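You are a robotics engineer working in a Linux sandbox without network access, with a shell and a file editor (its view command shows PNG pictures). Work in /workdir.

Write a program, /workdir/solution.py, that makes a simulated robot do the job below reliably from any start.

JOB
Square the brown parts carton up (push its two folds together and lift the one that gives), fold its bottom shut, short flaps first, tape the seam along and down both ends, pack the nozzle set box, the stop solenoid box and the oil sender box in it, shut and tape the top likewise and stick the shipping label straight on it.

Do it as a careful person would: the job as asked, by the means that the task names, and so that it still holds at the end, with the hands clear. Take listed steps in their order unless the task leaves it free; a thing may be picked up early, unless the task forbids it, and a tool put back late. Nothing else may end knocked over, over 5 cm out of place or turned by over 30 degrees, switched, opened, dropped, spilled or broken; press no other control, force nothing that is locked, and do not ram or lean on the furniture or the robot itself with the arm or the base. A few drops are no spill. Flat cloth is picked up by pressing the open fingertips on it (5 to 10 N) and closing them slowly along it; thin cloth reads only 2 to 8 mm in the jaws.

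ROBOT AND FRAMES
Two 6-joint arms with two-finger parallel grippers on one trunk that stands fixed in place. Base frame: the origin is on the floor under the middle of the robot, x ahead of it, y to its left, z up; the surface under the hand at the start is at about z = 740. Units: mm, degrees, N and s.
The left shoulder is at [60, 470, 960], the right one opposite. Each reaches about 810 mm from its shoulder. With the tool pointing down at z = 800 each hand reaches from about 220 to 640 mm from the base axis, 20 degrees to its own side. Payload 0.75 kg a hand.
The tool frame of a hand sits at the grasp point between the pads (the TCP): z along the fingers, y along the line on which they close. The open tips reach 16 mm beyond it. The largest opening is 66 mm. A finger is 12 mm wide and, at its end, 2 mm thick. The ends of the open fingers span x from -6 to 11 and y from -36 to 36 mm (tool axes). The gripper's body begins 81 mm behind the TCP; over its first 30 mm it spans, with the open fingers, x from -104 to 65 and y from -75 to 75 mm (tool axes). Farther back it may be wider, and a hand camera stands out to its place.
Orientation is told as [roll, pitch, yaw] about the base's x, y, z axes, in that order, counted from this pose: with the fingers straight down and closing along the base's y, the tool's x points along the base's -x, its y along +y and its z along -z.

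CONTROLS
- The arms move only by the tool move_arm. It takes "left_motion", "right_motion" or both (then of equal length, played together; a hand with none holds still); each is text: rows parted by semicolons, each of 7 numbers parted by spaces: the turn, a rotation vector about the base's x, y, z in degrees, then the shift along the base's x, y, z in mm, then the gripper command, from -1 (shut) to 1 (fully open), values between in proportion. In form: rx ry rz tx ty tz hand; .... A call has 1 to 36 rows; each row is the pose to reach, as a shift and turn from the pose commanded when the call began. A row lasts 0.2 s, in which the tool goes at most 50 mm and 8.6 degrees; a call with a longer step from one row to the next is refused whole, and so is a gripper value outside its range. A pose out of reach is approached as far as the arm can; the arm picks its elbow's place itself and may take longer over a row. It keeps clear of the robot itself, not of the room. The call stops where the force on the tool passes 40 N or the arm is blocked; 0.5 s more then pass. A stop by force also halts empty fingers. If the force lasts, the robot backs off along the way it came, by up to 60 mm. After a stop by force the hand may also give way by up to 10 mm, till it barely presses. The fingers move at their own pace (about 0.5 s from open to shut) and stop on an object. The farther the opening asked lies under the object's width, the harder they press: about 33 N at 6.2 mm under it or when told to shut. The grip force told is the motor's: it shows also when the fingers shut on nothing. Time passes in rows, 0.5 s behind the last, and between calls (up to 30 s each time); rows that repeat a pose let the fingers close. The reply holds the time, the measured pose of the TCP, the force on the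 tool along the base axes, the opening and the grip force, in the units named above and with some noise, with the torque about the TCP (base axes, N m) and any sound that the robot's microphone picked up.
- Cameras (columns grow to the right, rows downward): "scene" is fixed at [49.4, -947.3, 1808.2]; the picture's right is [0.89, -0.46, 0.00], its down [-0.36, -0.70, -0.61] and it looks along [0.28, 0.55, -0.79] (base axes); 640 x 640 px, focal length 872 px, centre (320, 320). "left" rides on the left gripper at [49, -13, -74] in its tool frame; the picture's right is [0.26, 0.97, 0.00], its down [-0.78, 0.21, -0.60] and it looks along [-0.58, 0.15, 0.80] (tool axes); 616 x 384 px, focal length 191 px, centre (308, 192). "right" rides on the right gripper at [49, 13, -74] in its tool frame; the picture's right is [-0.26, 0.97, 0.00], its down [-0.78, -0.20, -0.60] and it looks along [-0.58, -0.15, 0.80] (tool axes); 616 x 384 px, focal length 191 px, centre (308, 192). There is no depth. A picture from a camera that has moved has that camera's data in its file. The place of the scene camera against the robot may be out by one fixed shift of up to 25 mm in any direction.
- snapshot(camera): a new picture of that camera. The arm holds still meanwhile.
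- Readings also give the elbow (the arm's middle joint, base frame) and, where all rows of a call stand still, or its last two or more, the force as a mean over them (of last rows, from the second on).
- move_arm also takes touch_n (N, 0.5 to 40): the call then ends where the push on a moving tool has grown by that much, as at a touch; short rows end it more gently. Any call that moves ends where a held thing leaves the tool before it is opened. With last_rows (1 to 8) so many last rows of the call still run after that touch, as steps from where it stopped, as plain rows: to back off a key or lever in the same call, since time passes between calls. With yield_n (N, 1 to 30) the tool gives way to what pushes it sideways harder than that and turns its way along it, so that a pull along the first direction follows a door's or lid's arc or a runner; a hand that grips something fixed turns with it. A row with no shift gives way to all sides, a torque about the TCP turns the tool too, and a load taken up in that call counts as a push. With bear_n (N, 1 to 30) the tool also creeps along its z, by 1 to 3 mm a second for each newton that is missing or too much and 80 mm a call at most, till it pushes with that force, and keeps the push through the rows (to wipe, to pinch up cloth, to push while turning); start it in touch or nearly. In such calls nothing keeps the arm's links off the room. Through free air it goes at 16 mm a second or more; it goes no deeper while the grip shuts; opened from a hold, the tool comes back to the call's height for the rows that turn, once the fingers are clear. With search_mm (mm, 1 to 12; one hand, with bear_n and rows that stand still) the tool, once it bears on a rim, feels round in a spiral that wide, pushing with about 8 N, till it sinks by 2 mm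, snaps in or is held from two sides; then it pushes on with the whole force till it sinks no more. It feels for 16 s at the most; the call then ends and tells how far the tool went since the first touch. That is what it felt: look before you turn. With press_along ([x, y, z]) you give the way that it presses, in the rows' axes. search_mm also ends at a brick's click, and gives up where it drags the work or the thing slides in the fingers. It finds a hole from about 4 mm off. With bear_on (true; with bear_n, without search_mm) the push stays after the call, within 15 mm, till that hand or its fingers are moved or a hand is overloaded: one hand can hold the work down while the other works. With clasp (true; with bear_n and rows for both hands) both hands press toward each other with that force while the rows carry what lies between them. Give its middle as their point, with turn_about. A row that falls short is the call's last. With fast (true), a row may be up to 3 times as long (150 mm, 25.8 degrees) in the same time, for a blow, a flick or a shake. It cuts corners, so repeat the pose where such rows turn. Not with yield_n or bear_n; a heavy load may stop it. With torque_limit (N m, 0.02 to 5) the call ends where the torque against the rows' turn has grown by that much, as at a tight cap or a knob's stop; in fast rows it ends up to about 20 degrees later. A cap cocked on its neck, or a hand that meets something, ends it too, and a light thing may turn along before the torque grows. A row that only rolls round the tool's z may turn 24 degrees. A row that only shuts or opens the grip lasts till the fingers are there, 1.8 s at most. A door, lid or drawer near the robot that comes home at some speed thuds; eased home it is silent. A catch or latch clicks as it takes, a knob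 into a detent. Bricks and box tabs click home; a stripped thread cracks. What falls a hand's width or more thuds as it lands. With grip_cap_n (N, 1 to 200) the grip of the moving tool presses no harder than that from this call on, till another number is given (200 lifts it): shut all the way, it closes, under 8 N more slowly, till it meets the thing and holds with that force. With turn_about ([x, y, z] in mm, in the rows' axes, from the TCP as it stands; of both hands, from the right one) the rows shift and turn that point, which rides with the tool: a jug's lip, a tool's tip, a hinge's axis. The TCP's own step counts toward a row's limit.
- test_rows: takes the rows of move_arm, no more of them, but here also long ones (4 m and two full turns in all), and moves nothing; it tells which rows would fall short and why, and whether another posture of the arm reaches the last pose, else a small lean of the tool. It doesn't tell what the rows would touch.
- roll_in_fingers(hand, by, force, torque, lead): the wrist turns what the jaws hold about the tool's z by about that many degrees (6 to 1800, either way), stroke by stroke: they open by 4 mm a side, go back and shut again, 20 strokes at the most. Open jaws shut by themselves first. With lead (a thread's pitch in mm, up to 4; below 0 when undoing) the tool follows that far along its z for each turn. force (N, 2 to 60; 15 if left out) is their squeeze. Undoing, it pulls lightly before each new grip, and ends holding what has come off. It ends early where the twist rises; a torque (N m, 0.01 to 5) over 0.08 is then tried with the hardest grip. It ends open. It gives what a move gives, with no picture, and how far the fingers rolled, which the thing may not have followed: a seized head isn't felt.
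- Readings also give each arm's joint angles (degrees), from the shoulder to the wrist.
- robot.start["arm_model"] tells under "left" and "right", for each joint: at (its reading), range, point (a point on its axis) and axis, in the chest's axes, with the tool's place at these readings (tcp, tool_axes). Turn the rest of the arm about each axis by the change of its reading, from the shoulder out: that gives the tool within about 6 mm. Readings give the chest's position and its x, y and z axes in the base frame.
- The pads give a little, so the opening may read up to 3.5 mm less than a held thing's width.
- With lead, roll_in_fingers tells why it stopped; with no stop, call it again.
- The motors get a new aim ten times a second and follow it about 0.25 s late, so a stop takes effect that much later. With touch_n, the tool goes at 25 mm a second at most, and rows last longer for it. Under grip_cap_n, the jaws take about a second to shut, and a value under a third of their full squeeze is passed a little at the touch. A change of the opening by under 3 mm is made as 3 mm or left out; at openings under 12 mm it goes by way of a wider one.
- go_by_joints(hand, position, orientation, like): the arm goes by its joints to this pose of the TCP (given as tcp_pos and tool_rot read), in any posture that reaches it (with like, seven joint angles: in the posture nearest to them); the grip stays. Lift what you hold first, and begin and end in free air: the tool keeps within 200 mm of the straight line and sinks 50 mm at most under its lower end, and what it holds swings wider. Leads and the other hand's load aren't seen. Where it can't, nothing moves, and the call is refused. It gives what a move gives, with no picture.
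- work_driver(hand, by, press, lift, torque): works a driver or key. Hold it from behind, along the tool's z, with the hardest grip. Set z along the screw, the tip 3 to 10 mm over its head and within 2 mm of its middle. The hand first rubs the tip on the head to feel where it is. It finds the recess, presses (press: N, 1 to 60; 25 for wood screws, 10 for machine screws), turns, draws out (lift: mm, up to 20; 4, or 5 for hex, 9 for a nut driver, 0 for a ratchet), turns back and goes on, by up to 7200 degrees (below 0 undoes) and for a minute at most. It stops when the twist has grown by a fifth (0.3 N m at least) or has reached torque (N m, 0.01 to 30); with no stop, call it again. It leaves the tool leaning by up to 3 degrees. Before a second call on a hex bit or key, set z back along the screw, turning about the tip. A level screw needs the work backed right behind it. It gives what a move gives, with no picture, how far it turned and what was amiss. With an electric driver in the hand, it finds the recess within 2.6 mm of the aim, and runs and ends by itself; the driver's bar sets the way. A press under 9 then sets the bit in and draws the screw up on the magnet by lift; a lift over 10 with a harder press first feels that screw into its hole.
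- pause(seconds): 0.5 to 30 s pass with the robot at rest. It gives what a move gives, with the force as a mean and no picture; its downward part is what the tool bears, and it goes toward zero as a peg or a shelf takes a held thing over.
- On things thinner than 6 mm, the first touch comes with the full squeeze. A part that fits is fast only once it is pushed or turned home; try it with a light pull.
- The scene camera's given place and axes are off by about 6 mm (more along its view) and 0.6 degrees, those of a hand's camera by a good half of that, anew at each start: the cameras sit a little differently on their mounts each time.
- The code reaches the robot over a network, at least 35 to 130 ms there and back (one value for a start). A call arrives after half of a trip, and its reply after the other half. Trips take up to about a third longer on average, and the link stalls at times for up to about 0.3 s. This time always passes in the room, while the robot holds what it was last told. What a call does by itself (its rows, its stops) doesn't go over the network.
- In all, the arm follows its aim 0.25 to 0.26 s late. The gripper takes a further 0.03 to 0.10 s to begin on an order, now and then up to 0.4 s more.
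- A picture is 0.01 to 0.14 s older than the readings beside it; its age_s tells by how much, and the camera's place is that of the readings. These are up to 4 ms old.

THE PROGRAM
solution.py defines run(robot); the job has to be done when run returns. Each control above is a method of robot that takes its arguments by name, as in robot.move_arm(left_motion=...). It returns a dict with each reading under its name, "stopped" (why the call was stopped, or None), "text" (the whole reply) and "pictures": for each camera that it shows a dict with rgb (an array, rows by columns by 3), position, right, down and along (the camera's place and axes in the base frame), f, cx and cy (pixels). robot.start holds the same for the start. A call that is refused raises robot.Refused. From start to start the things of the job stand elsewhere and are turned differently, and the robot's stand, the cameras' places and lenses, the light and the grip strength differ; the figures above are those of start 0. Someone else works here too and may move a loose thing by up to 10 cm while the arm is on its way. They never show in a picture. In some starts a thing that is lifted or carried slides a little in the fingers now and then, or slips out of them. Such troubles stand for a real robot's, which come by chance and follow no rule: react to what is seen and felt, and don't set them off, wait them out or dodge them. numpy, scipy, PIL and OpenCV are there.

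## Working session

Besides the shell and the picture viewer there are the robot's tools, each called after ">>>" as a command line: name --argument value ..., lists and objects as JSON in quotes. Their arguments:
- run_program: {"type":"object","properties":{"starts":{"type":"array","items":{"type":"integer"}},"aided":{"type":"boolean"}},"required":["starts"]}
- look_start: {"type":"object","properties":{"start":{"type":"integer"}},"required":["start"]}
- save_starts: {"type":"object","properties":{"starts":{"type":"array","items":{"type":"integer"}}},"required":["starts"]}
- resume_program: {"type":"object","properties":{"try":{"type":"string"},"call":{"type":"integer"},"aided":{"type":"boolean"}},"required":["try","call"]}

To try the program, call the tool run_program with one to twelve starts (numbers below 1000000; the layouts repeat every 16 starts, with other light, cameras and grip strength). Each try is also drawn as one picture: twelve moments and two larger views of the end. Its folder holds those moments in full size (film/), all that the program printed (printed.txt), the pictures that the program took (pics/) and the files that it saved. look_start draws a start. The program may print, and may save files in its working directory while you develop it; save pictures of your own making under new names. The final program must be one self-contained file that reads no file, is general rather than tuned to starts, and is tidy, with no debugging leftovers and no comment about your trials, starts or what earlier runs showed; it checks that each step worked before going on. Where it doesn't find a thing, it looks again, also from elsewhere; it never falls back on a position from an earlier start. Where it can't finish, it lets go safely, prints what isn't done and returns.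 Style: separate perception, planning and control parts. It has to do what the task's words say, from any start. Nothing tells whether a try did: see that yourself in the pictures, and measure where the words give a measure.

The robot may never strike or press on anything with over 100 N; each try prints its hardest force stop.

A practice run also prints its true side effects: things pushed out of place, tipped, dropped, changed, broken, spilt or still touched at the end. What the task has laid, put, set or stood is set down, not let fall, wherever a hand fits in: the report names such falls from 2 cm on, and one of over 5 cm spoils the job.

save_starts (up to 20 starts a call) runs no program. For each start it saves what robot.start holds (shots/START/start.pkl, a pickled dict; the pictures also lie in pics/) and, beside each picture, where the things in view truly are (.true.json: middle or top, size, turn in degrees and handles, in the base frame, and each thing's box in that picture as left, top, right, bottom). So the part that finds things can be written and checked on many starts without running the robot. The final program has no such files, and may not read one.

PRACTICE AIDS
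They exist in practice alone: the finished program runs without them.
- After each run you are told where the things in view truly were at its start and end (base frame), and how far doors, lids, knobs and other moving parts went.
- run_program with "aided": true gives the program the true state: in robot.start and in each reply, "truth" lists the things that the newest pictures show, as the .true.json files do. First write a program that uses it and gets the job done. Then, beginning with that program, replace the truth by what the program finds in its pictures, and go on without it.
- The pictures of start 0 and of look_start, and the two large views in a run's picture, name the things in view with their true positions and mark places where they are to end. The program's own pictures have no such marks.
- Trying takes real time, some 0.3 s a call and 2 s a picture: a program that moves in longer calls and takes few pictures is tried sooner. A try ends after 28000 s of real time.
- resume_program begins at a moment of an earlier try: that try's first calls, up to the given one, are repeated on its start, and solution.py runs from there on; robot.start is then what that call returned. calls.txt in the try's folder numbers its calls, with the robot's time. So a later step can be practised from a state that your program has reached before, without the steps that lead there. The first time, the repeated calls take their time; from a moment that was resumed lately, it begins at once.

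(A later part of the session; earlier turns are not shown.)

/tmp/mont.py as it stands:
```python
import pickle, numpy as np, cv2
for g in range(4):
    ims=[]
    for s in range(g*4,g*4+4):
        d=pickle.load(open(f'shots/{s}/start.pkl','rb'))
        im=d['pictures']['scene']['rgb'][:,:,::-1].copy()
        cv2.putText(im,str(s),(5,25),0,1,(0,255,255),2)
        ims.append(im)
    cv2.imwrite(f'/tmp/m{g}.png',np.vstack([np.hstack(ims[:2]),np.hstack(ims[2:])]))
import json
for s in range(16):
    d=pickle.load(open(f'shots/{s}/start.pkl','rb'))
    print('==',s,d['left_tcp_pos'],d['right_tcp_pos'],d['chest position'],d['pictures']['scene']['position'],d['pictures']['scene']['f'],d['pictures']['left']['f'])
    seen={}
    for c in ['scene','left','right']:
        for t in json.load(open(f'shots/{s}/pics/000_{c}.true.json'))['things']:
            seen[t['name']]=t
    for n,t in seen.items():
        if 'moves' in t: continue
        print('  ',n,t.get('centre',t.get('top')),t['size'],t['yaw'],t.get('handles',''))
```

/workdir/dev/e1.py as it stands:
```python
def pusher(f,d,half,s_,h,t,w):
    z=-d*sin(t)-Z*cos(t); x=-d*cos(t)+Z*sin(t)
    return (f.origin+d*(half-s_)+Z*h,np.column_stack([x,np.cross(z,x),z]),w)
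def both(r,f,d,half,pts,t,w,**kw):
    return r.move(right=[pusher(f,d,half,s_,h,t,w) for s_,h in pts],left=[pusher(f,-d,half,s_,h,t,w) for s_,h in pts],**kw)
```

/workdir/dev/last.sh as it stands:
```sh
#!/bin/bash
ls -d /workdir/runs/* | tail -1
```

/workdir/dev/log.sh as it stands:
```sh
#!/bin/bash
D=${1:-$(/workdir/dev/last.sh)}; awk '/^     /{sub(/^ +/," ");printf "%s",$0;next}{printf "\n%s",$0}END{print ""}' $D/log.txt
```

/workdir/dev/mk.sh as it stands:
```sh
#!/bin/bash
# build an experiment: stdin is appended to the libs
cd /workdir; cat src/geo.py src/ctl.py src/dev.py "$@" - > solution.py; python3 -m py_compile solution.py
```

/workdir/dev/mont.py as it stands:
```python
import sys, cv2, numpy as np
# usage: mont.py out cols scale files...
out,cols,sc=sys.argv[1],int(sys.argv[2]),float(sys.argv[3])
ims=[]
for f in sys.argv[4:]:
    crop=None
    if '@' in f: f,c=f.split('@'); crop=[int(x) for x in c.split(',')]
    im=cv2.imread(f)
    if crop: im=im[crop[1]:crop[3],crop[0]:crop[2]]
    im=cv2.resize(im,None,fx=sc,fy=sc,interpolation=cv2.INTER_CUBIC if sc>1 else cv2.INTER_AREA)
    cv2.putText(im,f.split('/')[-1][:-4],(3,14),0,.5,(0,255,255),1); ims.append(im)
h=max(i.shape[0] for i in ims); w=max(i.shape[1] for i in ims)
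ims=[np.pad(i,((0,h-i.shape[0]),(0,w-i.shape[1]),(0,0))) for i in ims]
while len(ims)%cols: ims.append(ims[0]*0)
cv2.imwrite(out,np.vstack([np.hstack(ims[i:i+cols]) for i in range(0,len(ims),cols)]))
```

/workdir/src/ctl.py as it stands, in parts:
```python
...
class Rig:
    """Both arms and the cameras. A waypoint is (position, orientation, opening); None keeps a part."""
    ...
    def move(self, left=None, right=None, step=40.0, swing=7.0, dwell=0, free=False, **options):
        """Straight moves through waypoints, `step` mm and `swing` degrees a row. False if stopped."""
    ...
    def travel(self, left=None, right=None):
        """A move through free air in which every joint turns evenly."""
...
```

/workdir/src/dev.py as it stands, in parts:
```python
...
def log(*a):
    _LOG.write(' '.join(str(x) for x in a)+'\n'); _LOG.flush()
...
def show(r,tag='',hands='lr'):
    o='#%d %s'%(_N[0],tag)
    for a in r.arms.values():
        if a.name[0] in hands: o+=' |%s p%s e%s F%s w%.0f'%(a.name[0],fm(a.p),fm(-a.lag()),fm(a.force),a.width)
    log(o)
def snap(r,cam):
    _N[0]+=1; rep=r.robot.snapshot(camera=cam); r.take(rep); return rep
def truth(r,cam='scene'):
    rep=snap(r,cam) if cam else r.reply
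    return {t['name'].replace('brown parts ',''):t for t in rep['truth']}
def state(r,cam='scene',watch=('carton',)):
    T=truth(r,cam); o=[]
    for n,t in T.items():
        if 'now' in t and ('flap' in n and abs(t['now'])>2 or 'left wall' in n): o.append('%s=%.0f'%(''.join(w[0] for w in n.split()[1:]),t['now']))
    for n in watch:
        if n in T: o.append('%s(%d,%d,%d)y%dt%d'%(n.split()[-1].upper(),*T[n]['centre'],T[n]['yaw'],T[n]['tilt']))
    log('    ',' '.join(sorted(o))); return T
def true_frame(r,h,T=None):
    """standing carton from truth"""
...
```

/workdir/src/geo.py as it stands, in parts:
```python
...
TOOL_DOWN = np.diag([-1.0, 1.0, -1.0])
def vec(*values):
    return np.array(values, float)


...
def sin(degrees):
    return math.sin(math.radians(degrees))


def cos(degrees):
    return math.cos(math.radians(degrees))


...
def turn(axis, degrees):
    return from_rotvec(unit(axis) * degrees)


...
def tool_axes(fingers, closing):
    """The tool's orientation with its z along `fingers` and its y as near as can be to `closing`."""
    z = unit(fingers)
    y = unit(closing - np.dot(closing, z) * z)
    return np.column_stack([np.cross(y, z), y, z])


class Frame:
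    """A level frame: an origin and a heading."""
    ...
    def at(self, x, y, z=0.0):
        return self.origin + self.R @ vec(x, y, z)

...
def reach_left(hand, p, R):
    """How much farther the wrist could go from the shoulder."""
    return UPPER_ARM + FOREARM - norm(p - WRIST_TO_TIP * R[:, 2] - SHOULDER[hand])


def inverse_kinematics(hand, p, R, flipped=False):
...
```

```bash
cd /workdir; dev/mk.sh dev/e1.py <<'EOF'
def run(robot):
    r=Rig(robot); w=Frame((354,-58.5,910),-65.5)
    D=lambda f:f.R@TOOL_DOWN
    r.move(right=(w.at(0,-40,100),None),left=(w.at(-150,0,120),None),free=True)
    r.travel(right=(w.at(0,-72,100),D(w),40),left=(vec(300,200,1020),turn(Z,-30)@TOOL_DOWN,66))
    r.move(right=(w.at(0,-72,35),D(w),40),step=15,free=True); r.move(right=(None,None,0),dwell=3)
    F=[Frame(w.origin+(vec(360,-50,910)-w.origin)*k,w.yaw+(-12-w.yaw)*k) for k in np.linspace(0,1,6)]
    r.move(right=[(f.at(0,-72,37),D(f)) for f in F],step=10,swing=4); show(r)
    r.move(right=(None,None,40),dwell=3); r.move(right=(F[-1].at(0,-72,100),None),free=True)
    w=true_frame(r,910,state(r)); log(w.origin,w.yaw)
    r.travel(left=pusher(w,w.y,72,-25,95,15,50),right=pusher(w,-w.y,72,-25,95,15,50))
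    both(r,w,-w.y,72,[(-25,50)],15,50,free=True)
    for s_,h in ((0,50),(12,50),(24,45),(35,30),(42,15),(45,0)):
        ok=both(r,w,-w.y,72,[(s_,h)],18,50,step=6); show(r); state(r)
        if not ok: break
    both(r,w,-w.y,72,[(30,80)],18,50,step=15); state(r)
EOF
```

```text
(no output)
```

>>> resume_program --try "030_start2" --call 88 --aided true

```text
start 2: the program ran to its end; ended at 185 s after 22 calls; force stops 1, the hardest at 40 N; side effects: none; picture: runs/032_start2/film.png
truly, at the start (base frame, mm): brown parts carton middle [390.0, -63.0, 742.0], turned -94.0 degrees; nozzle set box middle [224.0, 260.0, 756.0], turned 66.0 degrees; brown parts carton inside top [346.0, -60.0, 813.0], turned -94.0 degrees; stop solenoid box middle [317.0, 104.0, 762.0], turned -113.0 degrees; oil sender box middle [335.0, 281.0, 760.0], turned -20.0 degrees; shipping label middle [449.0, 228.0, 815.0], turned -58.0 degrees; label feeder middle [477.0, 245.0, 777.0], turned -58.0 degrees; brown parts carton left bottom flap middle [310.0, -28.0, 748.0], turned to 0.0 degrees (shut 90.0, open 0.0); brown parts carton front bottom flap middle [304.0, -57.0, 742.0], turned to 0.0 degrees (shut 90.0, open 0.0); brown parts carton back bottom flap middle [294.0, -197.0, 751.0], turned to 0.0 degrees (shut 90.0, open 0.0); brown parts carton left wall middle [393.0, -33.0, 748.0], turned to 2.0 degrees (shut 90.0, open 0.0); brown parts carton back wall middle [381.0, -203.0, 751.0], turned to 178.0 degrees (shut 90.0, open 0.0); brown parts carton left top flap middle [475.0, -39.0, 748.0], turned to 0.0 degrees (shut 90.0, open 0.0); brown parts carton front top flap middle [477.0, -70.0, 742.0], turned to 0.0 degrees (shut 90.0, open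 0.0); brown parts carton back top flap middle [467.0, -209.0, 751.0], turned to 0.0 degrees (shut 90.0, open 0.0)
truly, at the end (base frame, mm): brown parts carton middle [389.0, 28.0, 861.0], turned 165.0 degrees; nozzle set box middle [224.0, 260.0, 756.0], turned 66.0 degrees; brown parts carton inside top [371.0, -41.0, 906.0], turned 165.0 degrees; stop solenoid box middle [315.0, 127.0, 762.0], turned -112.0 degrees; oil sender box middle [335.0, 281.0, 760.0], turned -20.0 degrees; shipping label middle [449.0, 228.0, 815.0], turned -58.0 degrees; brown parts carton back bottom flap middle [352.0, -110.0, 948.0], turned to 1.0 degrees (shut 90.0, open 0.0); brown parts carton front bottom flap middle [389.0, 28.0, 948.0], turned to 0.7 degrees (shut 90.0, open 0.0); brown parts carton right bottom flap middle [302.0, -23.0, 926.0], turned to 59.6 degrees (shut 90.0, open 0.0); brown parts carton left bottom flap middle [437.0, -58.0, 922.0], turned to 67.5 degrees (shut 90.0, open 0.0); brown parts carton back wall middle [352.0, -110.0, 861.0], turned to 90.5 degrees (shut 90.0, open 0.0); brown parts carton right wall middle [272.0, -15.0, 861.0], turned to 89.5 degrees (shut 90.0, open 0.0); brown parts carton left wall middle [469.0, -67.0, 861.0], turned to 89.5 degrees (shut 90.0, open 0.0); brown parts carton back top flap middle [352.0, -110.0, 775.0], turned to 1.1 degrees (shut 90.0, open 0.0); brown parts carton front top flap middle [389.0, 28.0, 775.0], turned to 0.9 degrees (shut 90.0, open 0.0); brown parts carton right top flap middle [272.0, -15.0, 779.0], turned to -0.0 degrees (shut 90.0, open 0.0)
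truly, parts that move: brown parts carton left bottom flap turns from 90 (shut) to 0 (open) degrees: 0 at the start, 0 to 67.9 on the way, 67.5 at the end; brown parts carton front bottom flap turns from 90 (shut) to 0 (open) degrees: 0 at the start, 0 to 5.7 on the way, 0.7 at the end; brown parts carton back bottom flap turns from 90 (shut) to 0 (open) degrees: 0 at the start, -1.7 to 6.5 on the way, 1 at the end; brown parts carton left wall turns from 90 (shut) to 0 (open) degrees: 2 at the start, 2 to 90.5 on the way, 89.5 at the end; brown parts carton back wall turns from 90 (shut) to 0 (open) degrees: 178 at the start, 89.5 to 178 on the way, 90.5 at the end; brown parts carton left top flap turns from 90 (shut) to 0 (open) degrees: 0 at the start, 0 to 0 on the way, -0 at the end; brown parts carton front top flap turns from 90 (shut) to 0 (open) degrees: 0 at the start, 0 to 9.1 on the way, 0.9 at the end; brown parts carton back top flap turns from 90 (shut) to 0 (open) degrees: 0 at the start, -1.4 to 1.1 on the way, 1.1 at the end
```

```bash
cd /workdir; dev/log.sh
```

```text
  IKWARN#0 left [ 60.  33.  51.  -0.  95. 175.] 35
#5  |l p299,202,1019 e0,1,1 F1,-1,0 w66 |r p347,-122,946 e1,-2,-1 F-4,-5,-3 w2 CARTON(375,17,861)y171t90 lbf=68 lw=88 rbf=60
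[362.  -53.5 910. ] -9.0
#11  |l p385,26,961 e12,8,1 F-3,15,-0 w50 |r p354,-130,956 e3,-5,-4 F-5,-13,1 w50 CARTON(377,21,861)y170t90 bbf=6 fbf=6 lbf=68 lw=90 rbf=60
#13  |l p393,26,960 e22,20,0 F-5,25,1 w50 |r p362,-129,957 e9,-16,-3 F-8,-25,1 w50 CARTON(380,21,862)y170t90 bbf=6 fbf=6 lbf=68 lw=90 rbf=60
#15  |l p406,29,952 e37,35,-3 F-1,34,-0 w50 |r p368,-125,950 e14,-24,-5 F-11,-35,5 w50 CARTON(383,25,861)y171t90 bbf=6 fbf=5 ftf=4 lbf=68 lw=90 rbf=60
#17  |l p425,34,936 e57,51,-4 F2,38,2 w50 |r p374,-122,931 e18,-32,-9 F-9,-37,3 w50 CARTON(384,32,861)y171t90 bbf=6 fbf=5 ftf=9 lbf=68 lw=90 rbf=60
  STOP#19 stopped in row 2 (right hand): the force on the tool passed its limit  []
#19  |l p431,37,935 e-0,-0,-0 F2,-1,1 w50 |r p375,-122,926 e-0,-0,-0 F-1,-2,-2 w50 CARTON(389,33,861)y171t90 bbf=2 fbf=3 lbf=68 lw=90 rbf=60 CARTON(389,28,861)y165t90 lbf=68 lw=90 rbf=60
```

```bash
cd /workdir; dev/mk.sh dev/e1.py <<'EOF'
def run(robot):
    r=Rig(robot); w=Frame((354,-58.5,910),-65.5)
    def P(sg,s_,h,t=10):
        R=tool_axes(-sg*w.x*sin(t)-Z*cos(t),-w.x)
        return (w.at(sg*(102-s_),12,h),R,0)
    r.move(right=(w.at(130,0,110),None),left=(w.at(-150,0,110),None),free=True)
    r.travel(left=P(-1,25,100,20),right=P(1,25,100,20))
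    r.move(left=P(-1,28,30,15),right=P(1,28,30,15),free=True); show(r)
    for s_,h in ((30,0),(28,-12),(25,-22),(22,-30),(18,-36),(12,-38)):
        ok=r.move(left=P(-1,s_,h),right=P(1,s_,h),step=6); show(r); state(r)
        if not ok: break
    r.move(left=[P(-1,25,-15),P(-1,25,100,15)],right=[P(1,25,-15),P(1,25,100,15)],step=15); state(r)
EOF
```

```text
(no output)
```

>>> resume_program --try "030_start2" --call 88 --aided true

```text
start 2: the program ran to its end; ended at 172 s after 17 calls; force stops 0; side effects: none; picture: runs/033_start2/film.png
truly, at the start (base frame, mm): brown parts carton middle [390.0, -63.0, 742.0], turned -94.0 degrees; nozzle set box middle [224.0, 260.0, 756.0], turned 66.0 degrees; brown parts carton inside top [346.0, -60.0, 813.0], turned -94.0 degrees; stop solenoid box middle [317.0, 104.0, 762.0], turned -113.0 degrees; oil sender box middle [335.0, 281.0, 760.0], turned -20.0 degrees; shipping label middle [449.0, 228.0, 815.0], turned -58.0 degrees; label feeder middle [477.0, 245.0, 777.0], turned -58.0 degrees; brown parts carton left bottom flap middle [310.0, -28.0, 748.0], turned to 0.0 degrees (shut 90.0, open 0.0); brown parts carton front bottom flap middle [304.0, -57.0, 742.0], turned to 0.0 degrees (shut 90.0, open 0.0); brown parts carton back bottom flap middle [294.0, -197.0, 751.0], turned to 0.0 degrees (shut 90.0, open 0.0); brown parts carton left wall middle [393.0, -33.0, 748.0], turned to 2.0 degrees (shut 90.0, open 0.0); brown parts carton back wall middle [381.0, -203.0, 751.0], turned to 178.0 degrees (shut 90.0, open 0.0); brown parts carton left top flap middle [475.0, -39.0, 748.0], turned to 0.0 degrees (shut 90.0, open 0.0); brown parts carton front top flap middle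 [477.0, -70.0, 742.0], turned to 0.0 degrees (shut 90.0, open 0.0); brown parts carton back top flap middle [467.0, -209.0, 751.0], turned to 0.0 degrees (shut 90.0, open 0.0)
truly, at the end (base frame, mm): brown parts carton middle [418.0, -26.0, 861.0], turned 114.0 degrees; nozzle set box middle [224.0, 260.0, 756.0], turned 66.0 degrees; brown parts carton inside top [353.0, -55.0, 906.0], turned 114.0 degrees; stop solenoid box middle [315.0, 127.0, 762.0], turned -112.0 degrees; oil sender box middle [335.0, 281.0, 760.0], turned -20.0 degrees; shipping label middle [449.0, 228.0, 815.0], turned -58.0 degrees; brown parts carton right bottom flap middle [326.0, 5.0, 914.0], turned to 80.4 degrees (shut 90.0, open 0.0); brown parts carton left bottom flap middle [380.0, -117.0, 914.0], turned to 81.5 degrees (shut 90.0, open 0.0); brown parts carton front bottom flap middle [418.0, -26.0, 948.0], turned to 0.8 degrees (shut 90.0, open 0.0); brown parts carton back bottom flap middle [287.0, -86.0, 948.0], turned to -0.9 degrees (shut 90.0, open 0.0); brown parts carton right wall middle [311.0, 37.0, 861.0], turned to 90.4 degrees (shut 90.0, open 0.0); brown parts carton left wall middle [395.0, -149.0, 861.0], turned to 90.4 degrees (shut 90.0, open 0.0); brown parts carton back wall middle [288.0, -86.0, 861.0], turned to 89.6 degrees (shut 90.0, open 0.0); brown parts carton right top flap middle [312.0, 37.0, 779.0], turned to -0.0 degrees (shut 90.0, open 0.0); brown parts carton left top flap middle [395.0, -149.0, 779.0], turned to -0.0 degrees (shut 90.0, open 0.0); brown parts carton front top flap middle [418.0, -26.0, 775.0], turned to 0.7 degrees (shut 90.0, open 0.0)
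truly, parts that move: brown parts carton left bottom flap turns from 90 (shut) to 0 (open) degrees: 0 at the start, 0 to 146.5 on the way, 81.5 at the end; brown parts carton front bottom flap turns from 90 (shut) to 0 (open) degrees: 0 at the start, 0 to 0.8 on the way, 0.8 at the end; brown parts carton back bottom flap turns from 90 (shut) to 0 (open) degrees: 0 at the start, -0.9 to 0 on the way, -0.9 at the end; brown parts carton left wall turns from 90 (shut) to 0 (open) degrees: 2 at the start, 2 to 90.5 on the way, 90.4 at the end; brown parts carton back wall turns from 90 (shut) to 0 (open) degrees: 178 at the start, 89.5 to 178 on the way, 89.6 at the end; brown parts carton left top flap turns from 90 (shut) to 0 (open) degrees: 0 at the start, 0 to 0 on the way, -0 at the end; brown parts carton front top flap turns from 90 (shut) to 0 (open) degrees: 0 at the start, 0 to 0.9 on the way, 0.7 at the end; brown parts carton back top flap turns from 90 (shut) to 0 (open) degrees: 0 at the start, 0 to 0.7 on the way, 0.7 at the end
```

```bash
cd /workdir; dev/log.sh
```

```text
  IKWARN#0 left [ 60.  33.  51.  -0.  94. 175.] 37
#3  |l p332,16,942 e-0,-0,-0 F2,0,2 w0 |r p396,-120,942 e-0,-0,-0 F3,1,3 w0
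#4  |l p337,8,914 e2,-4,4 F-4,6,2 w0 |r p394,-119,912 e-1,0,2 F0,1,4 w0 CARTON(419,-28,861)y114t90 lbf=88 lw=90 rbf=91
#6  |l p336,10,902 e2,-4,4 F2,-2,7 w0 |r p394,-119,901 e-1,2,3 F1,3,5 w0 CARTON(420,-28,861)y114t90 lbf=108 lw=90 rbf=112
#8  |l p335,12,892 e2,-5,4 F2,-3,5 w0 |r p396,-122,893 e-1,1,5 F1,1,8 w0 CARTON(420,-28,861)y114t90 lbf=125 rbf=128
#10  |l p334,14,882 e2,-5,2 F3,-6,4 w0 |r p395,-122,884 e-3,4,4 F0,2,6 w0 CARTON(420,-28,861)y114t90 lbf=136 lw=90 rbf=141
#12  |l p333,16,879 e3,-6,5 F5,-11,2 w0 |r p396,-125,877 e-4,5,3 F1,4,6 w0 CARTON(419,-28,861)y114t90 lbf=146 lw=90 rbf=146
#14  |l p332,18,880 e5,-10,8 F9,-18,1 w0 |r p395,-123,877 e-7,13,5 F2,13,6 w0 CARTON(418,-26,861)y114t90 lbf=146 lw=90 rbf=145 CARTON(418,-26,861)y114t90 lbf=82 lw=90 rbf=80
```

```bash
cd /workdir; tail -1 runs/033_start2/calls.txt; dev/mk.sh dev/e1.py <<'EOF'
def run(robot):
    r=Rig(robot); w=Frame((353,-56,910),-66)
    D=lambda f:f.R@TOOL_DOWN
    r.travel(right=(w.at(0,-72,100),D(w),40),left=(vec(300,200,1020),turn(Z,-30)@TOOL_DOWN,66))
    r.move(right=(w.at(0,-72,35),D(w),40),step=15,free=True); r.move(right=(None,None,0),dwell=3)
    F=[Frame(w.origin+(vec(360,-50,910)-w.origin)*k,w.yaw+(-12-w.yaw)*k) for k in np.linspace(0,1,6)]
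    r.move(right=[(f.at(0,-72,37),D(f)) for f in F],step=10,swing=4); show(r)
    r.move(right=(None,None,40),dwell=3); r.move(right=(F[-1].at(0,-72,100),None),free=True)
    w=true_frame(r,910,state(r)); log(w.origin,w.yaw)
    r.travel(left=pusher(w,w.y,72,-25,95,15,50),right=pusher(w,-w.y,72,-25,95,15,50))
    both(r,w,-w.y,72,[(-25,50)],15,50,free=True)
    for s_,h in ((0,50),(12,50),(24,45),(35,30),(42,15),(45,0)):
        ok=both(r,w,-w.y,72,[(s_,h)],18,50,step=6); show(r); state(r)
        if not ok: break
    both(r,w,-w.y,72,[(30,80)],18,50,step=15); state(r)
EOF
```

```text
105 171.9 s snapshot
```

>>> resume_program --try "033_start2" --call 105 --aided true

```text
start 2: the program ran to its end; ended at 198 s after 21 calls; force stops 1, the hardest at 40 N; side effects: none; picture: runs/034_start2/film.png
truly, at the start (base frame, mm): brown parts carton middle [390.0, -63.0, 742.0], turned -94.0 degrees; nozzle set box middle [224.0, 260.0, 756.0], turned 66.0 degrees; brown parts carton inside top [346.0, -60.0, 813.0], turned -94.0 degrees; stop solenoid box middle [317.0, 104.0, 762.0], turned -113.0 degrees; oil sender box middle [335.0, 281.0, 760.0], turned -20.0 degrees; shipping label middle [449.0, 228.0, 815.0], turned -58.0 degrees; label feeder middle [477.0, 245.0, 777.0], turned -58.0 degrees; brown parts carton left bottom flap middle [310.0, -28.0, 748.0], turned to 0.0 degrees (shut 90.0, open 0.0); brown parts carton front bottom flap middle [304.0, -57.0, 742.0], turned to 0.0 degrees (shut 90.0, open 0.0); brown parts carton back bottom flap middle [294.0, -197.0, 751.0], turned to 0.0 degrees (shut 90.0, open 0.0); brown parts carton left wall middle [393.0, -33.0, 748.0], turned to 2.0 degrees (shut 90.0, open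 0.0); brown parts carton back wall middle [381.0, -203.0, 751.0], turned to 178.0 degrees (shut 90.0, open 0.0); brown parts carton left top flap middle [475.0, -39.0, 748.0], turned to 0.0 degrees (shut 90.0, open 0.0); brown parts carton front top flap middle [477.0, -70.0, 742.0], turned to 0.0 degrees (shut 90.0, open 0.0); brown parts carton back top flap middle [467.0, -209.0, 751.0], turned to 0.0 degrees (shut 90.0, open 0.0)
truly, at the end (base frame, mm): brown parts carton middle [376.0, 25.0, 861.0], turned 171.0 degrees; nozzle set box middle [224.0, 260.0, 756.0], turned 66.0 degrees; brown parts carton inside top [364.0, -46.0, 906.0], turned 171.0 degrees; stop solenoid box middle [315.0, 127.0, 762.0], turned -112.0 degrees; oil sender box middle [335.0, 281.0, 760.0], turned -20.0 degrees; shipping label middle [449.0, 228.0, 815.0], turned -58.0 degrees; brown parts carton front bottom flap middle [374.0, 15.0, 946.0], turned to 16.7 degrees (shut 90.0, open 0.0); brown parts carton back bottom flap middle [354.0, -106.0, 946.0], turned to 17.5 degrees (shut 90.0, open 0.0); brown parts carton left bottom flap middle [430.0, -57.0, 914.0], turned to 81.5 degrees (shut 90.0, open 0.0); brown parts carton right bottom flap middle [298.0, -35.0, 914.0], turned to 80.4 degrees (shut 90.0, open 0.0); brown parts carton back wall middle [352.0, -117.0, 861.0], turned to 90.1 degrees (shut 90.0, open 0.0); brown parts carton left wall middle [465.0, -62.0, 861.0], turned to 89.9 degrees (shut 90.0, open 0.0); brown parts carton right wall middle [264.0, -29.0, 861.0], turned to 89.9 degrees (shut 90.0, open 0.0); brown parts carton front top flap middle [376.0, 25.0, 775.0], turned to 0.9 degrees (shut 90.0, open 0.0); brown parts carton back top flap middle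 [352.0, -117.0, 775.0], turned to 0.1 degrees (shut 90.0, open 0.0); brown parts carton left top flap middle [465.0, -62.0, 779.0], turned to -0.0 degrees (shut 90.0, open 0.0)
truly, parts that move: brown parts carton left bottom flap turns from 90 (shut) to 0 (open) degrees: 0 at the start, 0 to 146.5 on the way, 81.5 at the end; brown parts carton front bottom flap turns from 90 (shut) to 0 (open) degrees: 0 at the start, 0 to 32 on the way, 16.7 at the end; brown parts carton back bottom flap turns from 90 (shut) to 0 (open) degrees: 0 at the start, -1.3 to 35.7 on the way, 17.5 at the end; brown parts carton left wall turns from 90 (shut) to 0 (open) degrees: 2 at the start, 2 to 90.5 on the way, 89.9 at the end; brown parts carton back wall turns from 90 (shut) to 0 (open) degrees: 178 at the start, 89.5 to 178 on the way, 90.1 at the end; brown parts carton left top flap turns from 90 (shut) to 0 (open) degrees: 0 at the start, 0 to 0 on the way, -0 at the end; brown parts carton front top flap turns from 90 (shut) to 0 (open) degrees: 0 at the start, 0 to 6.2 on the way, 0.9 at the end; brown parts carton back top flap turns from 90 (shut) to 0 (open) degrees: 0 at the start, -4.7 to 0.7 on the way, 0.1 at the end
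```

```bash
cd /workdir; dev/log.sh
```

```text
#4  |l p301,203,1035 e-0,2,-1 F3,-3,1 w66 |r p347,-119,947 e2,1,-0 F-5,-6,-3 w2 CARTON(379,20,861)y171t90 lbf=81 lw=88 rbf=80
[365.5 -50.5 910. ] -9.0
#10  |l p383,24,962 e6,3,2 F-4,10,-0 w50 |r p358,-126,959 e4,-4,-1 F-4,-9,0 w50 CARTON(380,21,861)y171t90 bbf=10 fbf=9 lbf=81 lw=89 rbf=80
#12  |l p386,16,964 e11,7,4 F-4,13,0 w50 |r p362,-116,961 e6,-6,1 F-5,-11,0 w50 CARTON(380,22,861)y170t90 bbf=20 fbf=18 lbf=81 lw=90 rbf=81
#14  |l p395,13,964 e22,16,9 F-2,24,5 w50 |r p371,-112,959 e13,-14,4 F-7,-25,6 w50 CARTON(380,24,861)y170t90 bbf=22 fbf=22 ftf=3 lbf=82 lw=90 rbf=81
#16  |l p408,16,955 e36,30,15 F2,33,12 w50 |r p377,-110,949 e17,-23,9 F-9,-35,13 w50 CARTON(381,29,861)y170t90 bbf=25 btf=-5 fbf=25 ftf=6 lbf=83 lw=90 rbf=83
  STOP#18 stopped in row 3 (right hand): the force on the tool passed its limit  []
#18  |l p409,12,951 e-0,-0,-0 F1,0,4 w50 |r p377,-105,945 e-0,-0,-0 F-0,1,4 w51 CARTON(377,28,861)y170t90 bbf=36 fbf=31 ftf=3 lbf=86 rbf=85 CARTON(376,25,861)y171t90 bbf=18 fbf=17 lbf=82 lw=90 rbf=80
```

```bash
cd /workdir; dev/mk.sh dev/e1.py <<'EOF'
def run(robot):
    r=Rig(robot); w=Frame((354,-58.5,910),-65.5)
    def P(sg,s_,h,g,t=0):
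        R=tool_axes(-sg*w.x*sin(t)-Z*cos(t),-w.x)
        return (w.at(sg*(102-s_),12,h),R,g)
    B=lambda *a,**k: r.move(left=P(-1,*a),right=P(1,*a),**k)
    r.move(right=(w.at(130,0,110),None),left=(w.at(-150,0,110),None),free=True)
    r.travel(left=P(-1,10,100,60,5),right=P(1,10,100,60,5))
    B(10,35,60,free=True); show(r)
    B(10,-25,60,step=8); show(r); state(r)
    for g in (40,26,18,12,6,0):
        B(max(3,g/2-12),-25,g,dwell=2); show(r); state(r)
        B(8,-10,56,dwell=2); B(8,15,56); state(r); B(8,-25,56,step=10)
    B(10,100,56,step=15); state(r)
EOF
```

```text
(no output)
```

>>> resume_program --try "030_start2" --call 88 --aided true

```text
start 2: the program ran to its end; ended at 195 s after 43 calls; force stops 0; side effects: none; picture: runs/035_start2/film.png
truly, at the start (base frame, mm): brown parts carton middle [390.0, -63.0, 742.0], turned -94.0 degrees; nozzle set box middle [224.0, 260.0, 756.0], turned 66.0 degrees; brown parts carton inside top [346.0, -60.0, 813.0], turned -94.0 degrees; stop solenoid box middle [317.0, 104.0, 762.0], turned -113.0 degrees; oil sender box middle [335.0, 281.0, 760.0], turned -20.0 degrees; shipping label middle [449.0, 228.0, 815.0], turned -58.0 degrees; label feeder middle [477.0, 245.0, 777.0], turned -58.0 degrees; brown parts carton left bottom flap middle [310.0, -28.0, 748.0], turned to 0.0 degrees (shut 90.0, open 0.0); brown parts carton front bottom flap middle [304.0, -57.0, 742.0], turned to 0.0 degrees (shut 90.0, open 0.0); brown parts carton back bottom flap middle [294.0, -197.0, 751.0], turned to 0.0 degrees (shut 90.0, open 0.0); brown parts carton left wall middle [393.0, -33.0, 748.0], turned to 2.0 degrees (shut 90.0, open 0.0); brown parts carton back wall middle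 [381.0, -203.0, 751.0], turned to 178.0 degrees (shut 90.0, open 0.0); brown parts carton left top flap middle [475.0, -39.0, 748.0], turned to 0.0 degrees (shut 90.0, open 0.0); brown parts carton front top flap middle [477.0, -70.0, 742.0], turned to 0.0 degrees (shut 90.0, open 0.0); brown parts carton back top flap middle [467.0, -209.0, 751.0], turned to 0.0 degrees (shut 90.0, open 0.0)
truly, at the end (base frame, mm): brown parts carton middle [420.0, -34.0, 861.0], turned 115.0 degrees; nozzle set box middle [224.0, 260.0, 756.0], turned 66.0 degrees; brown parts carton inside top [355.0, -65.0, 906.0], turned 115.0 degrees; stop solenoid box middle [315.0, 127.0, 762.0], turned -112.0 degrees; oil sender box middle [335.0, 281.0, 760.0], turned -20.0 degrees; shipping label middle [449.0, 228.0, 815.0], turned -58.0 degrees; brown parts carton right bottom flap middle [324.0, -3.0, 905.0], turned to 95.6 degrees (shut 90.0, open 0.0); brown parts carton front bottom flap middle [420.0, -35.0, 948.0], turned to 0.7 degrees (shut 90.0, open 0.0); brown parts carton left bottom flap middle [384.0, -121.0, 905.0], turned to 95.1 degrees (shut 90.0, open 0.0); brown parts carton back bottom flap middle [287.0, -90.0, 948.0], turned to -0.9 degrees (shut 90.0, open 0.0); brown parts carton right wall middle [310.0, 30.0, 861.0], turned to 87.3 degrees (shut 90.0, open 0.0); brown parts carton left wall middle [397.0, -154.0, 861.0], turned to 87.3 degrees (shut 90.0, open 0.0); brown parts carton back wall middle [288.0, -90.0, 861.0], turned to 92.7 degrees (shut 90.0, open 0.0); brown parts carton right top flap middle [310.0, 30.0, 779.0], turned to -0.0 degrees (shut 90.0, open 0.0); brown parts carton left top flap middle [397.0, -154.0, 779.0], turned to -0.0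 degrees (shut 90.0, open 0.0); brown parts carton front top flap middle [420.0, -35.0, 775.0], turned to 0.9 degrees (shut 90.0, open 0.0)
truly, parts that move: brown parts carton left bottom flap turns from 90 (shut) to 0 (open) degrees: 0 at the start, 0 to 172 on the way, 95.1 at the end; brown parts carton front bottom flap turns from 90 (shut) to 0 (open) degrees: 0 at the start, 0 to 0.8 on the way, 0.7 at the end; brown parts carton back bottom flap turns from 90 (shut) to 0 (open) degrees: 0 at the start, -0.9 to 0 on the way, -0.9 at the end; brown parts carton left wall turns from 90 (shut) to 0 (open) degrees: 2 at the start, 2 to 90.5 on the way, 87.3 at the end; brown parts carton back wall turns from 90 (shut) to 0 (open) degrees: 178 at the start, 89.5 to 178 on the way, 92.7 at the end; brown parts carton left top flap turns from 90 (shut) to 0 (open) degrees: 0 at the start, 0 to 0 on the way, -0 at the end; brown parts carton front top flap turns from 90 (shut) to 0 (open) degrees: 0 at the start, 0 to 1.4 on the way, 0.9 at the end; brown parts carton back top flap turns from 90 (shut) to 0 (open) degrees: 0 at the start, 0 to 0.4 on the way, 0.3 at the end
```

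```bash
cd /workdir; dev/log.sh
```

```text
  IKWARN#0 left [ 60.  33.  51.  -0.  94. 175.] 37
#3  |l p325,32,946 e-0,-0,-0 F2,-0,2 w60 |r p400,-139,944 e-0,-0,-0 F3,1,3 w60
#4  |l p330,28,887 e3,-3,2 F-0,-1,5 w60 |r p403,-137,887 e0,1,2 F0,1,6 w60 CARTON(420,-28,861)y114t90 lbf=120 rbf=122
#6  |l p329,30,886 e3,-2,1 F5,-10,2 w40 |r p402,-135,884 e-2,4,-1 F4,7,4 w40 CARTON(420,-27,861)y114t90 lbf=130 rbf=130 CARTON(420,-27,861)y114t90 lbf=72 lw=90 rbf=76
#12  |l p328,34,884 e5,-3,-1 F5,-10,0 w26 |r p403,-136,885 e-3,7,0 F4,9,0 w25 CARTON(419,-28,861)y114t90 lbf=139 rbf=143 CARTON(419,-27,861)y114t90 lbf=76 lw=90 rbf=77
  STOP#18 stopped in row 3 (left hand): the held thing left the tool; the comman []
#18  |l p327,36,882 e-0,-0,-0 F0,-1,0 w18 |r p404,-141,887 e-0,-0,-0 F1,1,0 w17 CARTON(419,-28,862)y114t90 lbf=148 rbf=156 CARTON(418,-28,861)y115t90 lbf=82 lw=89 rbf=84
#24  |l p324,33,896 e0,-4,11 F4,-7,1 w13 |r p411,-144,896 e5,-0,11 F4,4,-1 w13 CARTON(421,-31,862)y116t90 lbf=142 lw=88 rbf=149 CARTON(421,-31,861)y116t90 lbf=82 lw=88 rbf=85
  STOP#30 stopped in row 3 (left hand): the held thing left the tool; the comman []
#30  |l p324,35,897 e-0,-0,-0 F0,-0,0 w5 |r p414,-147,895 e-0,-0,-0 F2,-0,1 w6 CARTON(423,-33,862)y116t90 lbf=170 lw=87 rbf=172 CARTON(418,-33,861)y115t90 lbf=100 rbf=101
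#36  |l p324,36,897 e0,-1,12 F1,-3,1 w5 |r p413,-148,894 e7,-4,9 F8,1,0 w5 CARTON(420,-33,862)y116t90 lbf=172 lw=87 rbf=172 CARTON(420,-34,861)y116t90 lbf=104 rbf=105 CARTON(420,-34,861)y115t90 lbf=95 lw=87 rbf=96
```

```bash
cd /workdir; tail -1 runs/035_start2/calls.txt; dev/mk.sh dev/e1.py <<'EOF'
def run(robot):
    r=Rig(robot); w=Frame((354,-62,910),-65)
    D=lambda f:f.R@TOOL_DOWN
    r.travel(right=(w.at(0,-72,100),D(w),40),left=(vec(300,200,1020),turn(Z,-30)@TOOL_DOWN,66))
    r.move(right=(w.at(0,-72,35),D(w),40),step=15,free=True); r.move(right=(None,None,0),dwell=3)
    F=[Frame(w.origin+(vec(360,-50,910)-w.origin)*k,w.yaw+(-15-w.yaw)*k) for k in np.linspace(0,1,6)]
    r.move(right=[(f.at(0,-72,37),D(f)) for f in F],step=10,swing=4); show(r)
    r.move(right=(None,None,40),dwell=3); r.move(right=(F[-1].at(0,-72,100),None),free=True)
    w=true_frame(r,910,state(r)); log(w.origin,w.yaw)
    r.travel(left=pusher(w,w.y,72,-25,95,15,50),right=pusher(w,-w.y,72,-25,95,15,50))
    both(r,w,-w.y,72,[(-25,50)],15,50,free=True)
    for s_,h in ((12,50),(24,45),(35,30),(42,15),(45,0),(45,-10)):
        ok=both(r,w,-w.y,72,[(s_,h)],20,50,step=6); show(r); state(r)
        if not ok: break
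    both(r,w,-w.y,72,[(30,80)],20,50,step=15); state(r)
EOF
```

```text
131 194.8 s snapshot
```

>>> resume_program --try "035_start2" --call 131 --aided true

```text
start 2: the program ran to its end; ended at 222 s after 23 calls; force stops 0; side effects: none; picture: runs/036_start2/film.png
truly, at the start (base frame, mm): brown parts carton middle [390.0, -63.0, 742.0], turned -94.0 degrees; nozzle set box middle [224.0, 260.0, 756.0], turned 66.0 degrees; brown parts carton inside top [346.0, -60.0, 813.0], turned -94.0 degrees; stop solenoid box middle [317.0, 104.0, 762.0], turned -113.0 degrees; oil sender box middle [335.0, 281.0, 760.0], turned -20.0 degrees; shipping label middle [449.0, 228.0, 815.0], turned -58.0 degrees; label feeder middle [477.0, 245.0, 777.0], turned -58.0 degrees; brown parts carton left bottom flap middle [310.0, -28.0, 748.0], turned to 0.0 degrees (shut 90.0, open 0.0); brown parts carton front bottom flap middle [304.0, -57.0, 742.0], turned to 0.0 degrees (shut 90.0, open 0.0); brown parts carton back bottom flap middle [294.0, -197.0, 751.0], turned to 0.0 degrees (shut 90.0, open 0.0); brown parts carton left wall middle [393.0, -33.0, 748.0], turned to 2.0 degrees (shut 90.0, open 0.0); brown parts carton back wall middle [381.0, -203.0, 751.0], turned to 178.0 degrees (shut 90.0, open 0.0); brown parts carton left top flap middle [475.0, -39.0, 748.0], turned to 0.0 degrees (shut 90.0, open 0.0); brown parts carton front top flap middle [477.0, -70.0, 742.0], turned to 0.0 degrees (shut 90.0, open 0.0); brown parts carton back top flap middle [467.0, -209.0, 751.0], turned to 0.0 degrees (shut 90.0, open 0.0)
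truly, at the end (base frame, mm): brown parts carton middle [375.0, 14.0, 861.0], turned 168.0 degrees; nozzle set box middle [224.0, 260.0, 756.0], turned 66.0 degrees; brown parts carton inside top [360.0, -56.0, 906.0], turned 168.0 degrees; stop solenoid box middle [315.0, 127.0, 762.0], turned -112.0 degrees; oil sender box middle [335.0, 281.0, 760.0], turned -20.0 degrees; shipping label middle [449.0, 228.0, 815.0], turned -58.0 degrees; brown parts carton front bottom flap middle [369.0, -12.0, 936.0], turned to 47.6 degrees (shut 90.0, open 0.0); brown parts carton back bottom flap middle [347.0, -100.0, 936.0], turned to 47.4 degrees (shut 90.0, open 0.0); brown parts carton left bottom flap middle [423.0, -69.0, 905.0], turned to 94.9 degrees (shut 90.0, open 0.0); brown parts carton right bottom flap middle [293.0, -43.0, 905.0], turned to 95.4 degrees (shut 90.0, open 0.0); brown parts carton back wall middle [341.0, -126.0, 861.0], turned to 91.6 degrees (shut 90.0, open 0.0); brown parts carton left wall middle [458.0, -78.0, 861.0], turned to 88.4 degrees (shut 90.0, open 0.0); brown parts carton right wall middle [258.0, -35.0, 861.0], turned to 88.4 degrees (shut 90.0, open 0.0); brown parts carton front top flap middle [375.0, 13.0, 775.0], turned to 1.4 degrees (shut 90.0, open 0.0); brown parts carton back top flap middle [341.0, -125.0, 775.0], turned to 0.6 degrees (shut 90.0, open 0.0); brown parts carton right top flap middle [258.0, -34.0, 779.0], turned to -0.0 degrees (shut 90.0, open 0.0)
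truly, parts that move: brown parts carton left bottom flap turns from 90 (shut) to 0 (open) degrees: 0 at the start, 0 to 172 on the way, 94.9 at the end; brown parts carton front bottom flap turns from 90 (shut) to 0 (open) degrees: 0 at the start, 0 to 90.5 on the way, 47.6 at the end; brown parts carton back bottom flap turns from 90 (shut) to 0 (open) degrees: 0 at the start, -1.2 to 90.5 on the way, 47.4 at the end; brown parts carton left wall turns from 90 (shut) to 0 (open) degrees: 2 at the start, 2 to 90.5 on the way, 88.4 at the end; brown parts carton back wall turns from 90 (shut) to 0 (open) degrees: 178 at the start, 89.5 to 178 on the way, 91.6 at the end; brown parts carton left top flap turns from 90 (shut) to 0 (open) degrees: 0 at the start, 0 to 0 on the way, -0 at the end; brown parts carton front top flap turns from 90 (shut) to 0 (open) degrees: 0 at the start, 0 to 3.3 on the way, 1.4 at the end; brown parts carton back top flap turns from 90 (shut) to 0 (open) degrees: 0 at the start, -0.5 to 2.7 on the way, 0.6 at the end
```

```bash
cd /workdir; dev/log.sh
```

```text
#4  |l p299,199,1015 e0,2,-0 F3,-4,0 w66 |r p342,-122,947 e1,-2,0 F-4,-5,-3 w2 CARTON(381,15,861)y168t90 lbf=95 rbf=95
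[362.5 -54.5 910. ] -12.0
#10  |l p388,11,960 e13,7,-0 F-4,12,1 w50 |r p352,-115,961 e2,-2,1 F-3,-9,1 w51 CARTON(381,13,861)y167t90 bbf=26 fbf=14 lbf=95 rbf=95
#12  |l p387,-0,957 e15,7,2 F-4,13,2 w50 |r p354,-105,954 e2,-4,-1 F-4,-10,0 w50 CARTON(381,11,861)y167t90 bbf=40 btf=3 fbf=26 lbf=95 rbf=95
#14  |l p384,-12,949 e14,6,9 F-1,9,6 w49 |r p357,-94,941 e3,-3,1 F-3,-9,2 w50 CARTON(381,12,861)y167t90 bbf=56 fbf=46 lbf=95 rbf=95
#16  |l p382,-21,932 e13,4,7 F4,0,8 w49 |r p359,-85,929 e3,-1,4 F-3,-8,5 w50 CARTON(381,14,861)y167t90 bbf=72 fbf=73 ftf=3 lbf=95 rbf=95
#18  |l p381,-23,922 e13,5,12 F5,3,13 w49 |r p360,-82,915 e3,-1,5 F2,-4,10 w50 CARTON(381,13,861)y167t90 bbf=90 fbf=90 ftf=2 lbf=95 rbf=95
#20  |l p382,-23,922 e14,5,22 F4,8,24 w50 |r p361,-81,915 e4,0,15 F-1,-11,25 w50 CARTON(381,15,861)y167t90 bbf=90 fbf=90 ftf=3 lbf=95 rbf=95 CARTON(375,14,861)y168t90 bbf=47 fbf=48 lbf=95 rbf=95
```

```bash
cd /workdir; tail -1 runs/036_start2/calls.txt; cat > dev/e2.py <<'EOF'
GP=vec(-40,-17.5,0); GR=turn(Y,-10)@TOOL_DOWN; ROLLER=vec(141.5,-52,0)
HELD=turn(Y,-18)@TOOL_DOWN
def gun_pose(f,x,z,lean,y=0):
    G=np.column_stack([-Z,f.x,-f.y])@turn(Z,-lean); R=G@HELD
    return (f.at(x,y,z)+G@(GP-ROLLER)+16*R[:,2],R)
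def pick_gun(r):
    r.travel(right=(vec(420,-420,1000),TOOL_DOWN,50))
    g=truth(r,'right')['blue tape gun']; G=turn(Z,g['yaw']); o=vec(*g['centre']); log(g)
    D=G@GR; p=o+G@GP+16*D[:,2]
    r.travel(right=(p-D[:,2]*80,D,50)); r.move(right=(p,D),step=10,free=True)
    r.move(right=(None,None,0),dwell=5); show(r,'gun','r')
    r.move(right=(p+[0,0,150],D),step=15,free=True); show(r,'lift','r'); log(truth(r,'right')['blue tape gun'])
def holder(f,x,h,t=40,w=60):
    return (f.at(x,0,h),tool_axes(f.x*sin(t)-Z*cos(t),f.y),w)
EOF
dev/mk.sh dev/e1.py dev/e2.py <<'EOF'
def run(robot):
    r=Rig(robot); w=Frame((358,-56,915),-12)
    r.move(left=(r.left.p+[0,60,40],None),right=(r.right.p+[0,-60,40],None),free=True)
    pick_gun(r)
    r.travel(left=holder(w,-30,70)); r.move(left=holder(w,-30,-3),step=8); show(r); state(r)
    r.move(right=(r.right.p+[0,0,150],None),free=True)
    p=gun_pose(w,140,30,0); log(inverse_kinematics('right',*p).round(),reach_left('right',*p))
    r.travel(right=(*p,0)); r.move(right=gun_pose(w,135,-50,0),free=True); show(r); T=state(r); snap(r,'right'); snap(r,'left'); log(T.get('blue tape gun'))
EOF
```

```text
154 222.2 s snapshot
```

>>> resume_program --try "036_start2" --call 154 --aided true

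```text
start 2: the program ran to its end; ended at 250 s after 17 calls; force stops 0; side effects: pk carton back bottom is still touched; pk carton front bottom is still touched; pk gun is still touched; pk gun does not stay where it was left; picture: runs/037_start2/film.png
truly, at the start (base frame, mm): brown parts carton middle [390.0, -63.0, 742.0], turned -94.0 degrees; nozzle set box middle [224.0, 260.0, 756.0], turned 66.0 degrees; brown parts carton inside top [346.0, -60.0, 813.0], turned -94.0 degrees; stop solenoid box middle [317.0, 104.0, 762.0], turned -113.0 degrees; oil sender box middle [335.0, 281.0, 760.0], turned -20.0 degrees; shipping label middle [449.0, 228.0, 815.0], turned -58.0 degrees; label feeder middle [477.0, 245.0, 777.0], turned -58.0 degrees; brown parts carton left bottom flap middle [310.0, -28.0, 748.0], turned to 0.0 degrees (shut 90.0, open 0.0); brown parts carton front bottom flap middle [304.0, -57.0, 742.0], turned to 0.0 degrees (shut 90.0, open 0.0); brown parts carton back bottom flap middle [294.0, -197.0, 751.0], turned to 0.0 degrees (shut 90.0, open 0.0); brown parts carton left wall middle [393.0, -33.0, 748.0], turned to 2.0 degrees (shut 90.0, open 0.0); brown parts carton back wall middle [381.0, -203.0, 751.0], turned to 178.0 degrees (shut 90.0, open 0.0); brown parts carton left top flap middle [475.0, -39.0, 748.0], turned to 0.0 degrees (shut 90.0, open 0.0); brown parts carton front top flap middle [477.0, -70.0, 742.0], turned to 0.0 degrees (shut 90.0, open 0.0); brown parts carton back top flap middle [467.0, -209.0, 751.0], turned to 0.0 degrees (shut 90.0, open 0.0)
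truly, at the end (base frame, mm): brown parts carton middle [375.0, 14.0, 861.0], turned 168.0 degrees; nozzle set box middle [224.0, 260.0, 756.0], turned 66.0 degrees; oil sender box middle [335.0, 281.0, 760.0], turned -20.0 degrees; shipping label middle [449.0, 228.0, 815.0], turned -58.0 degrees; brown parts carton right bottom flap middle [293.0, -43.0, 905.0], turned to 95.3 degrees (shut 90.0, open 0.0); brown parts carton back bottom flap middle [348.0, -91.0, 918.0], turned to 81.0 degrees (shut 90.0, open 0.0); brown parts carton front bottom flap middle [368.0, -21.0, 919.0], turned to 79.6 degrees (shut 90.0, open 0.0); blue tape gun middle [541.0, -80.0, 999.0], turned 70.0 degrees; brown parts carton right wall middle [258.0, -35.0, 861.0], turned to 88.4 degrees (shut 90.0, open 0.0); brown parts carton back wall middle [341.0, -126.0, 861.0], turned to 91.6 degrees (shut 90.0, open 0.0); brown parts carton left bottom flap middle [423.0, -69.0, 905.0], turned to 94.9 degrees (shut 90.0, open 0.0); brown parts carton left wall middle [458.0, -78.0, 861.0], turned to 88.4 degrees (shut 90.0, open 0.0); brown parts carton right top flap middle [258.0, -34.0, 779.0], turned to -0.0 degrees (shut 90.0, open 0.0); brown parts carton front top flap middle [375.0, 13.0, 775.0], turned to 1.4 degrees (shut 90.0, open 0.0); brown parts carton left top flap middle [458.0, -78.0, 779.0], turned to -0.0 degrees (shut 90.0, open 0.0); leaflet middle [701.0, -273.0, 873.0], turned -88.0 degrees
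truly, parts that move: brown parts carton left bottom flap turns from 90 (shut) to 0 (open) degrees: 0 at the start, 0 to 95.1 on the way, 94.9 at the end; brown parts carton front bottom flap turns from 90 (shut) to 0 (open) degrees: 0 at the start, 0 to 90.5 on the way, 79.6 at the end; brown parts carton back bottom flap turns from 90 (shut) to 0 (open) degrees: 0 at the start, -1.2 to 90.5 on the way, 81 at the end; brown parts carton left wall turns from 90 (shut) to 0 (open) degrees: 2 at the start, 2 to 88.4 on the way, 88.4 at the end; brown parts carton back wall turns from 90 (shut) to 0 (open) degrees: 178 at the start, 91.6 to 178 on the way, 91.6 at the end; brown parts carton left top flap turns from 90 (shut) to 0 (open) degrees: 0 at the start, 0 to 0 on the way, -0 at the end; brown parts carton front top flap turns from 90 (shut) to 0 (open) degrees: 0 at the start, 0 to 3.3 on the way, 1.4 at the end; brown parts carton back top flap turns from 90 (shut) to 0 (open) degrees: 0 at the start, -0.5 to 2.7 on the way, 0.6 at the end
```

```bash
cd /workdir; dev/log.sh; D=$(dev/last.sh); ls $D/pics/*.png | tail -3; python3 dev/mont.py /tmp/m.png 3 0.8 $(ls $D/pics/*.png | tail -3)
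```

```text
{'name': 'blue tape gun', 'centre': [398.0, -516.0, 769.0], 'size': [307.0, 125.0, 58.0], 'yaw': 29.0, 'tilt': 0, 'foot_top_z': [740.0, 798.0], 'handles': [[325.0, -576.0, 769.0]]}
#6 gun |r p373,-546,751 e1,1,-0 F-1,0,1 w22
#7 lift |r p374,-550,901 e-0,-0,-0 F-1,0,-9 w22
{'name': 'blue tape gun', 'centre': [398.0, -515.0, 896.0], 'size': [307.0, 125.0, 58.0], 'yaw': 31.0, 'tilt': 29, 'foot_top_z': [794.0, 999.0], 'handles': [[338.0, -572.0, 943.0]]}
#10  |l p331,-53,927 e2,-3,15 F-1,-1,11 w59 |r p375,-551,904 e1,-0,2 F1,-0,-7 w22 CARTON(375,14,861)y168t90 bbf=79 fbf=78 lbf=95 lw=88 rbf=95
[24. 23. 72. 71. 54. 97.] 83.31443478944493
#14  |l p331,-52,925 e3,-3,13 F-1,0,10 w59 |r p525,-75,1042 e-0,-0,-0 F2,-1,-2 w22 CARTON(375,14,861)y168t90 bbf=81 fbf=80 lbf=95 lw=88 rbf=95
{'name': 'blue tape gun', 'centre': [542.0, -80.0, 999.0], 'size': [307.0, 125.0, 58.0], 'yaw': 70.0, 'tilt': 110, 'foot_top_z': [841.0, 1157.0], 'handles': [[514.0, -106.0, 1086.0]]}
/workdir/runs/037_start2/pics/207_scene.png
/workdir/runs/037_start2/pics/208_right.png
/workdir/runs/037_start2/pics/209_left.png
```

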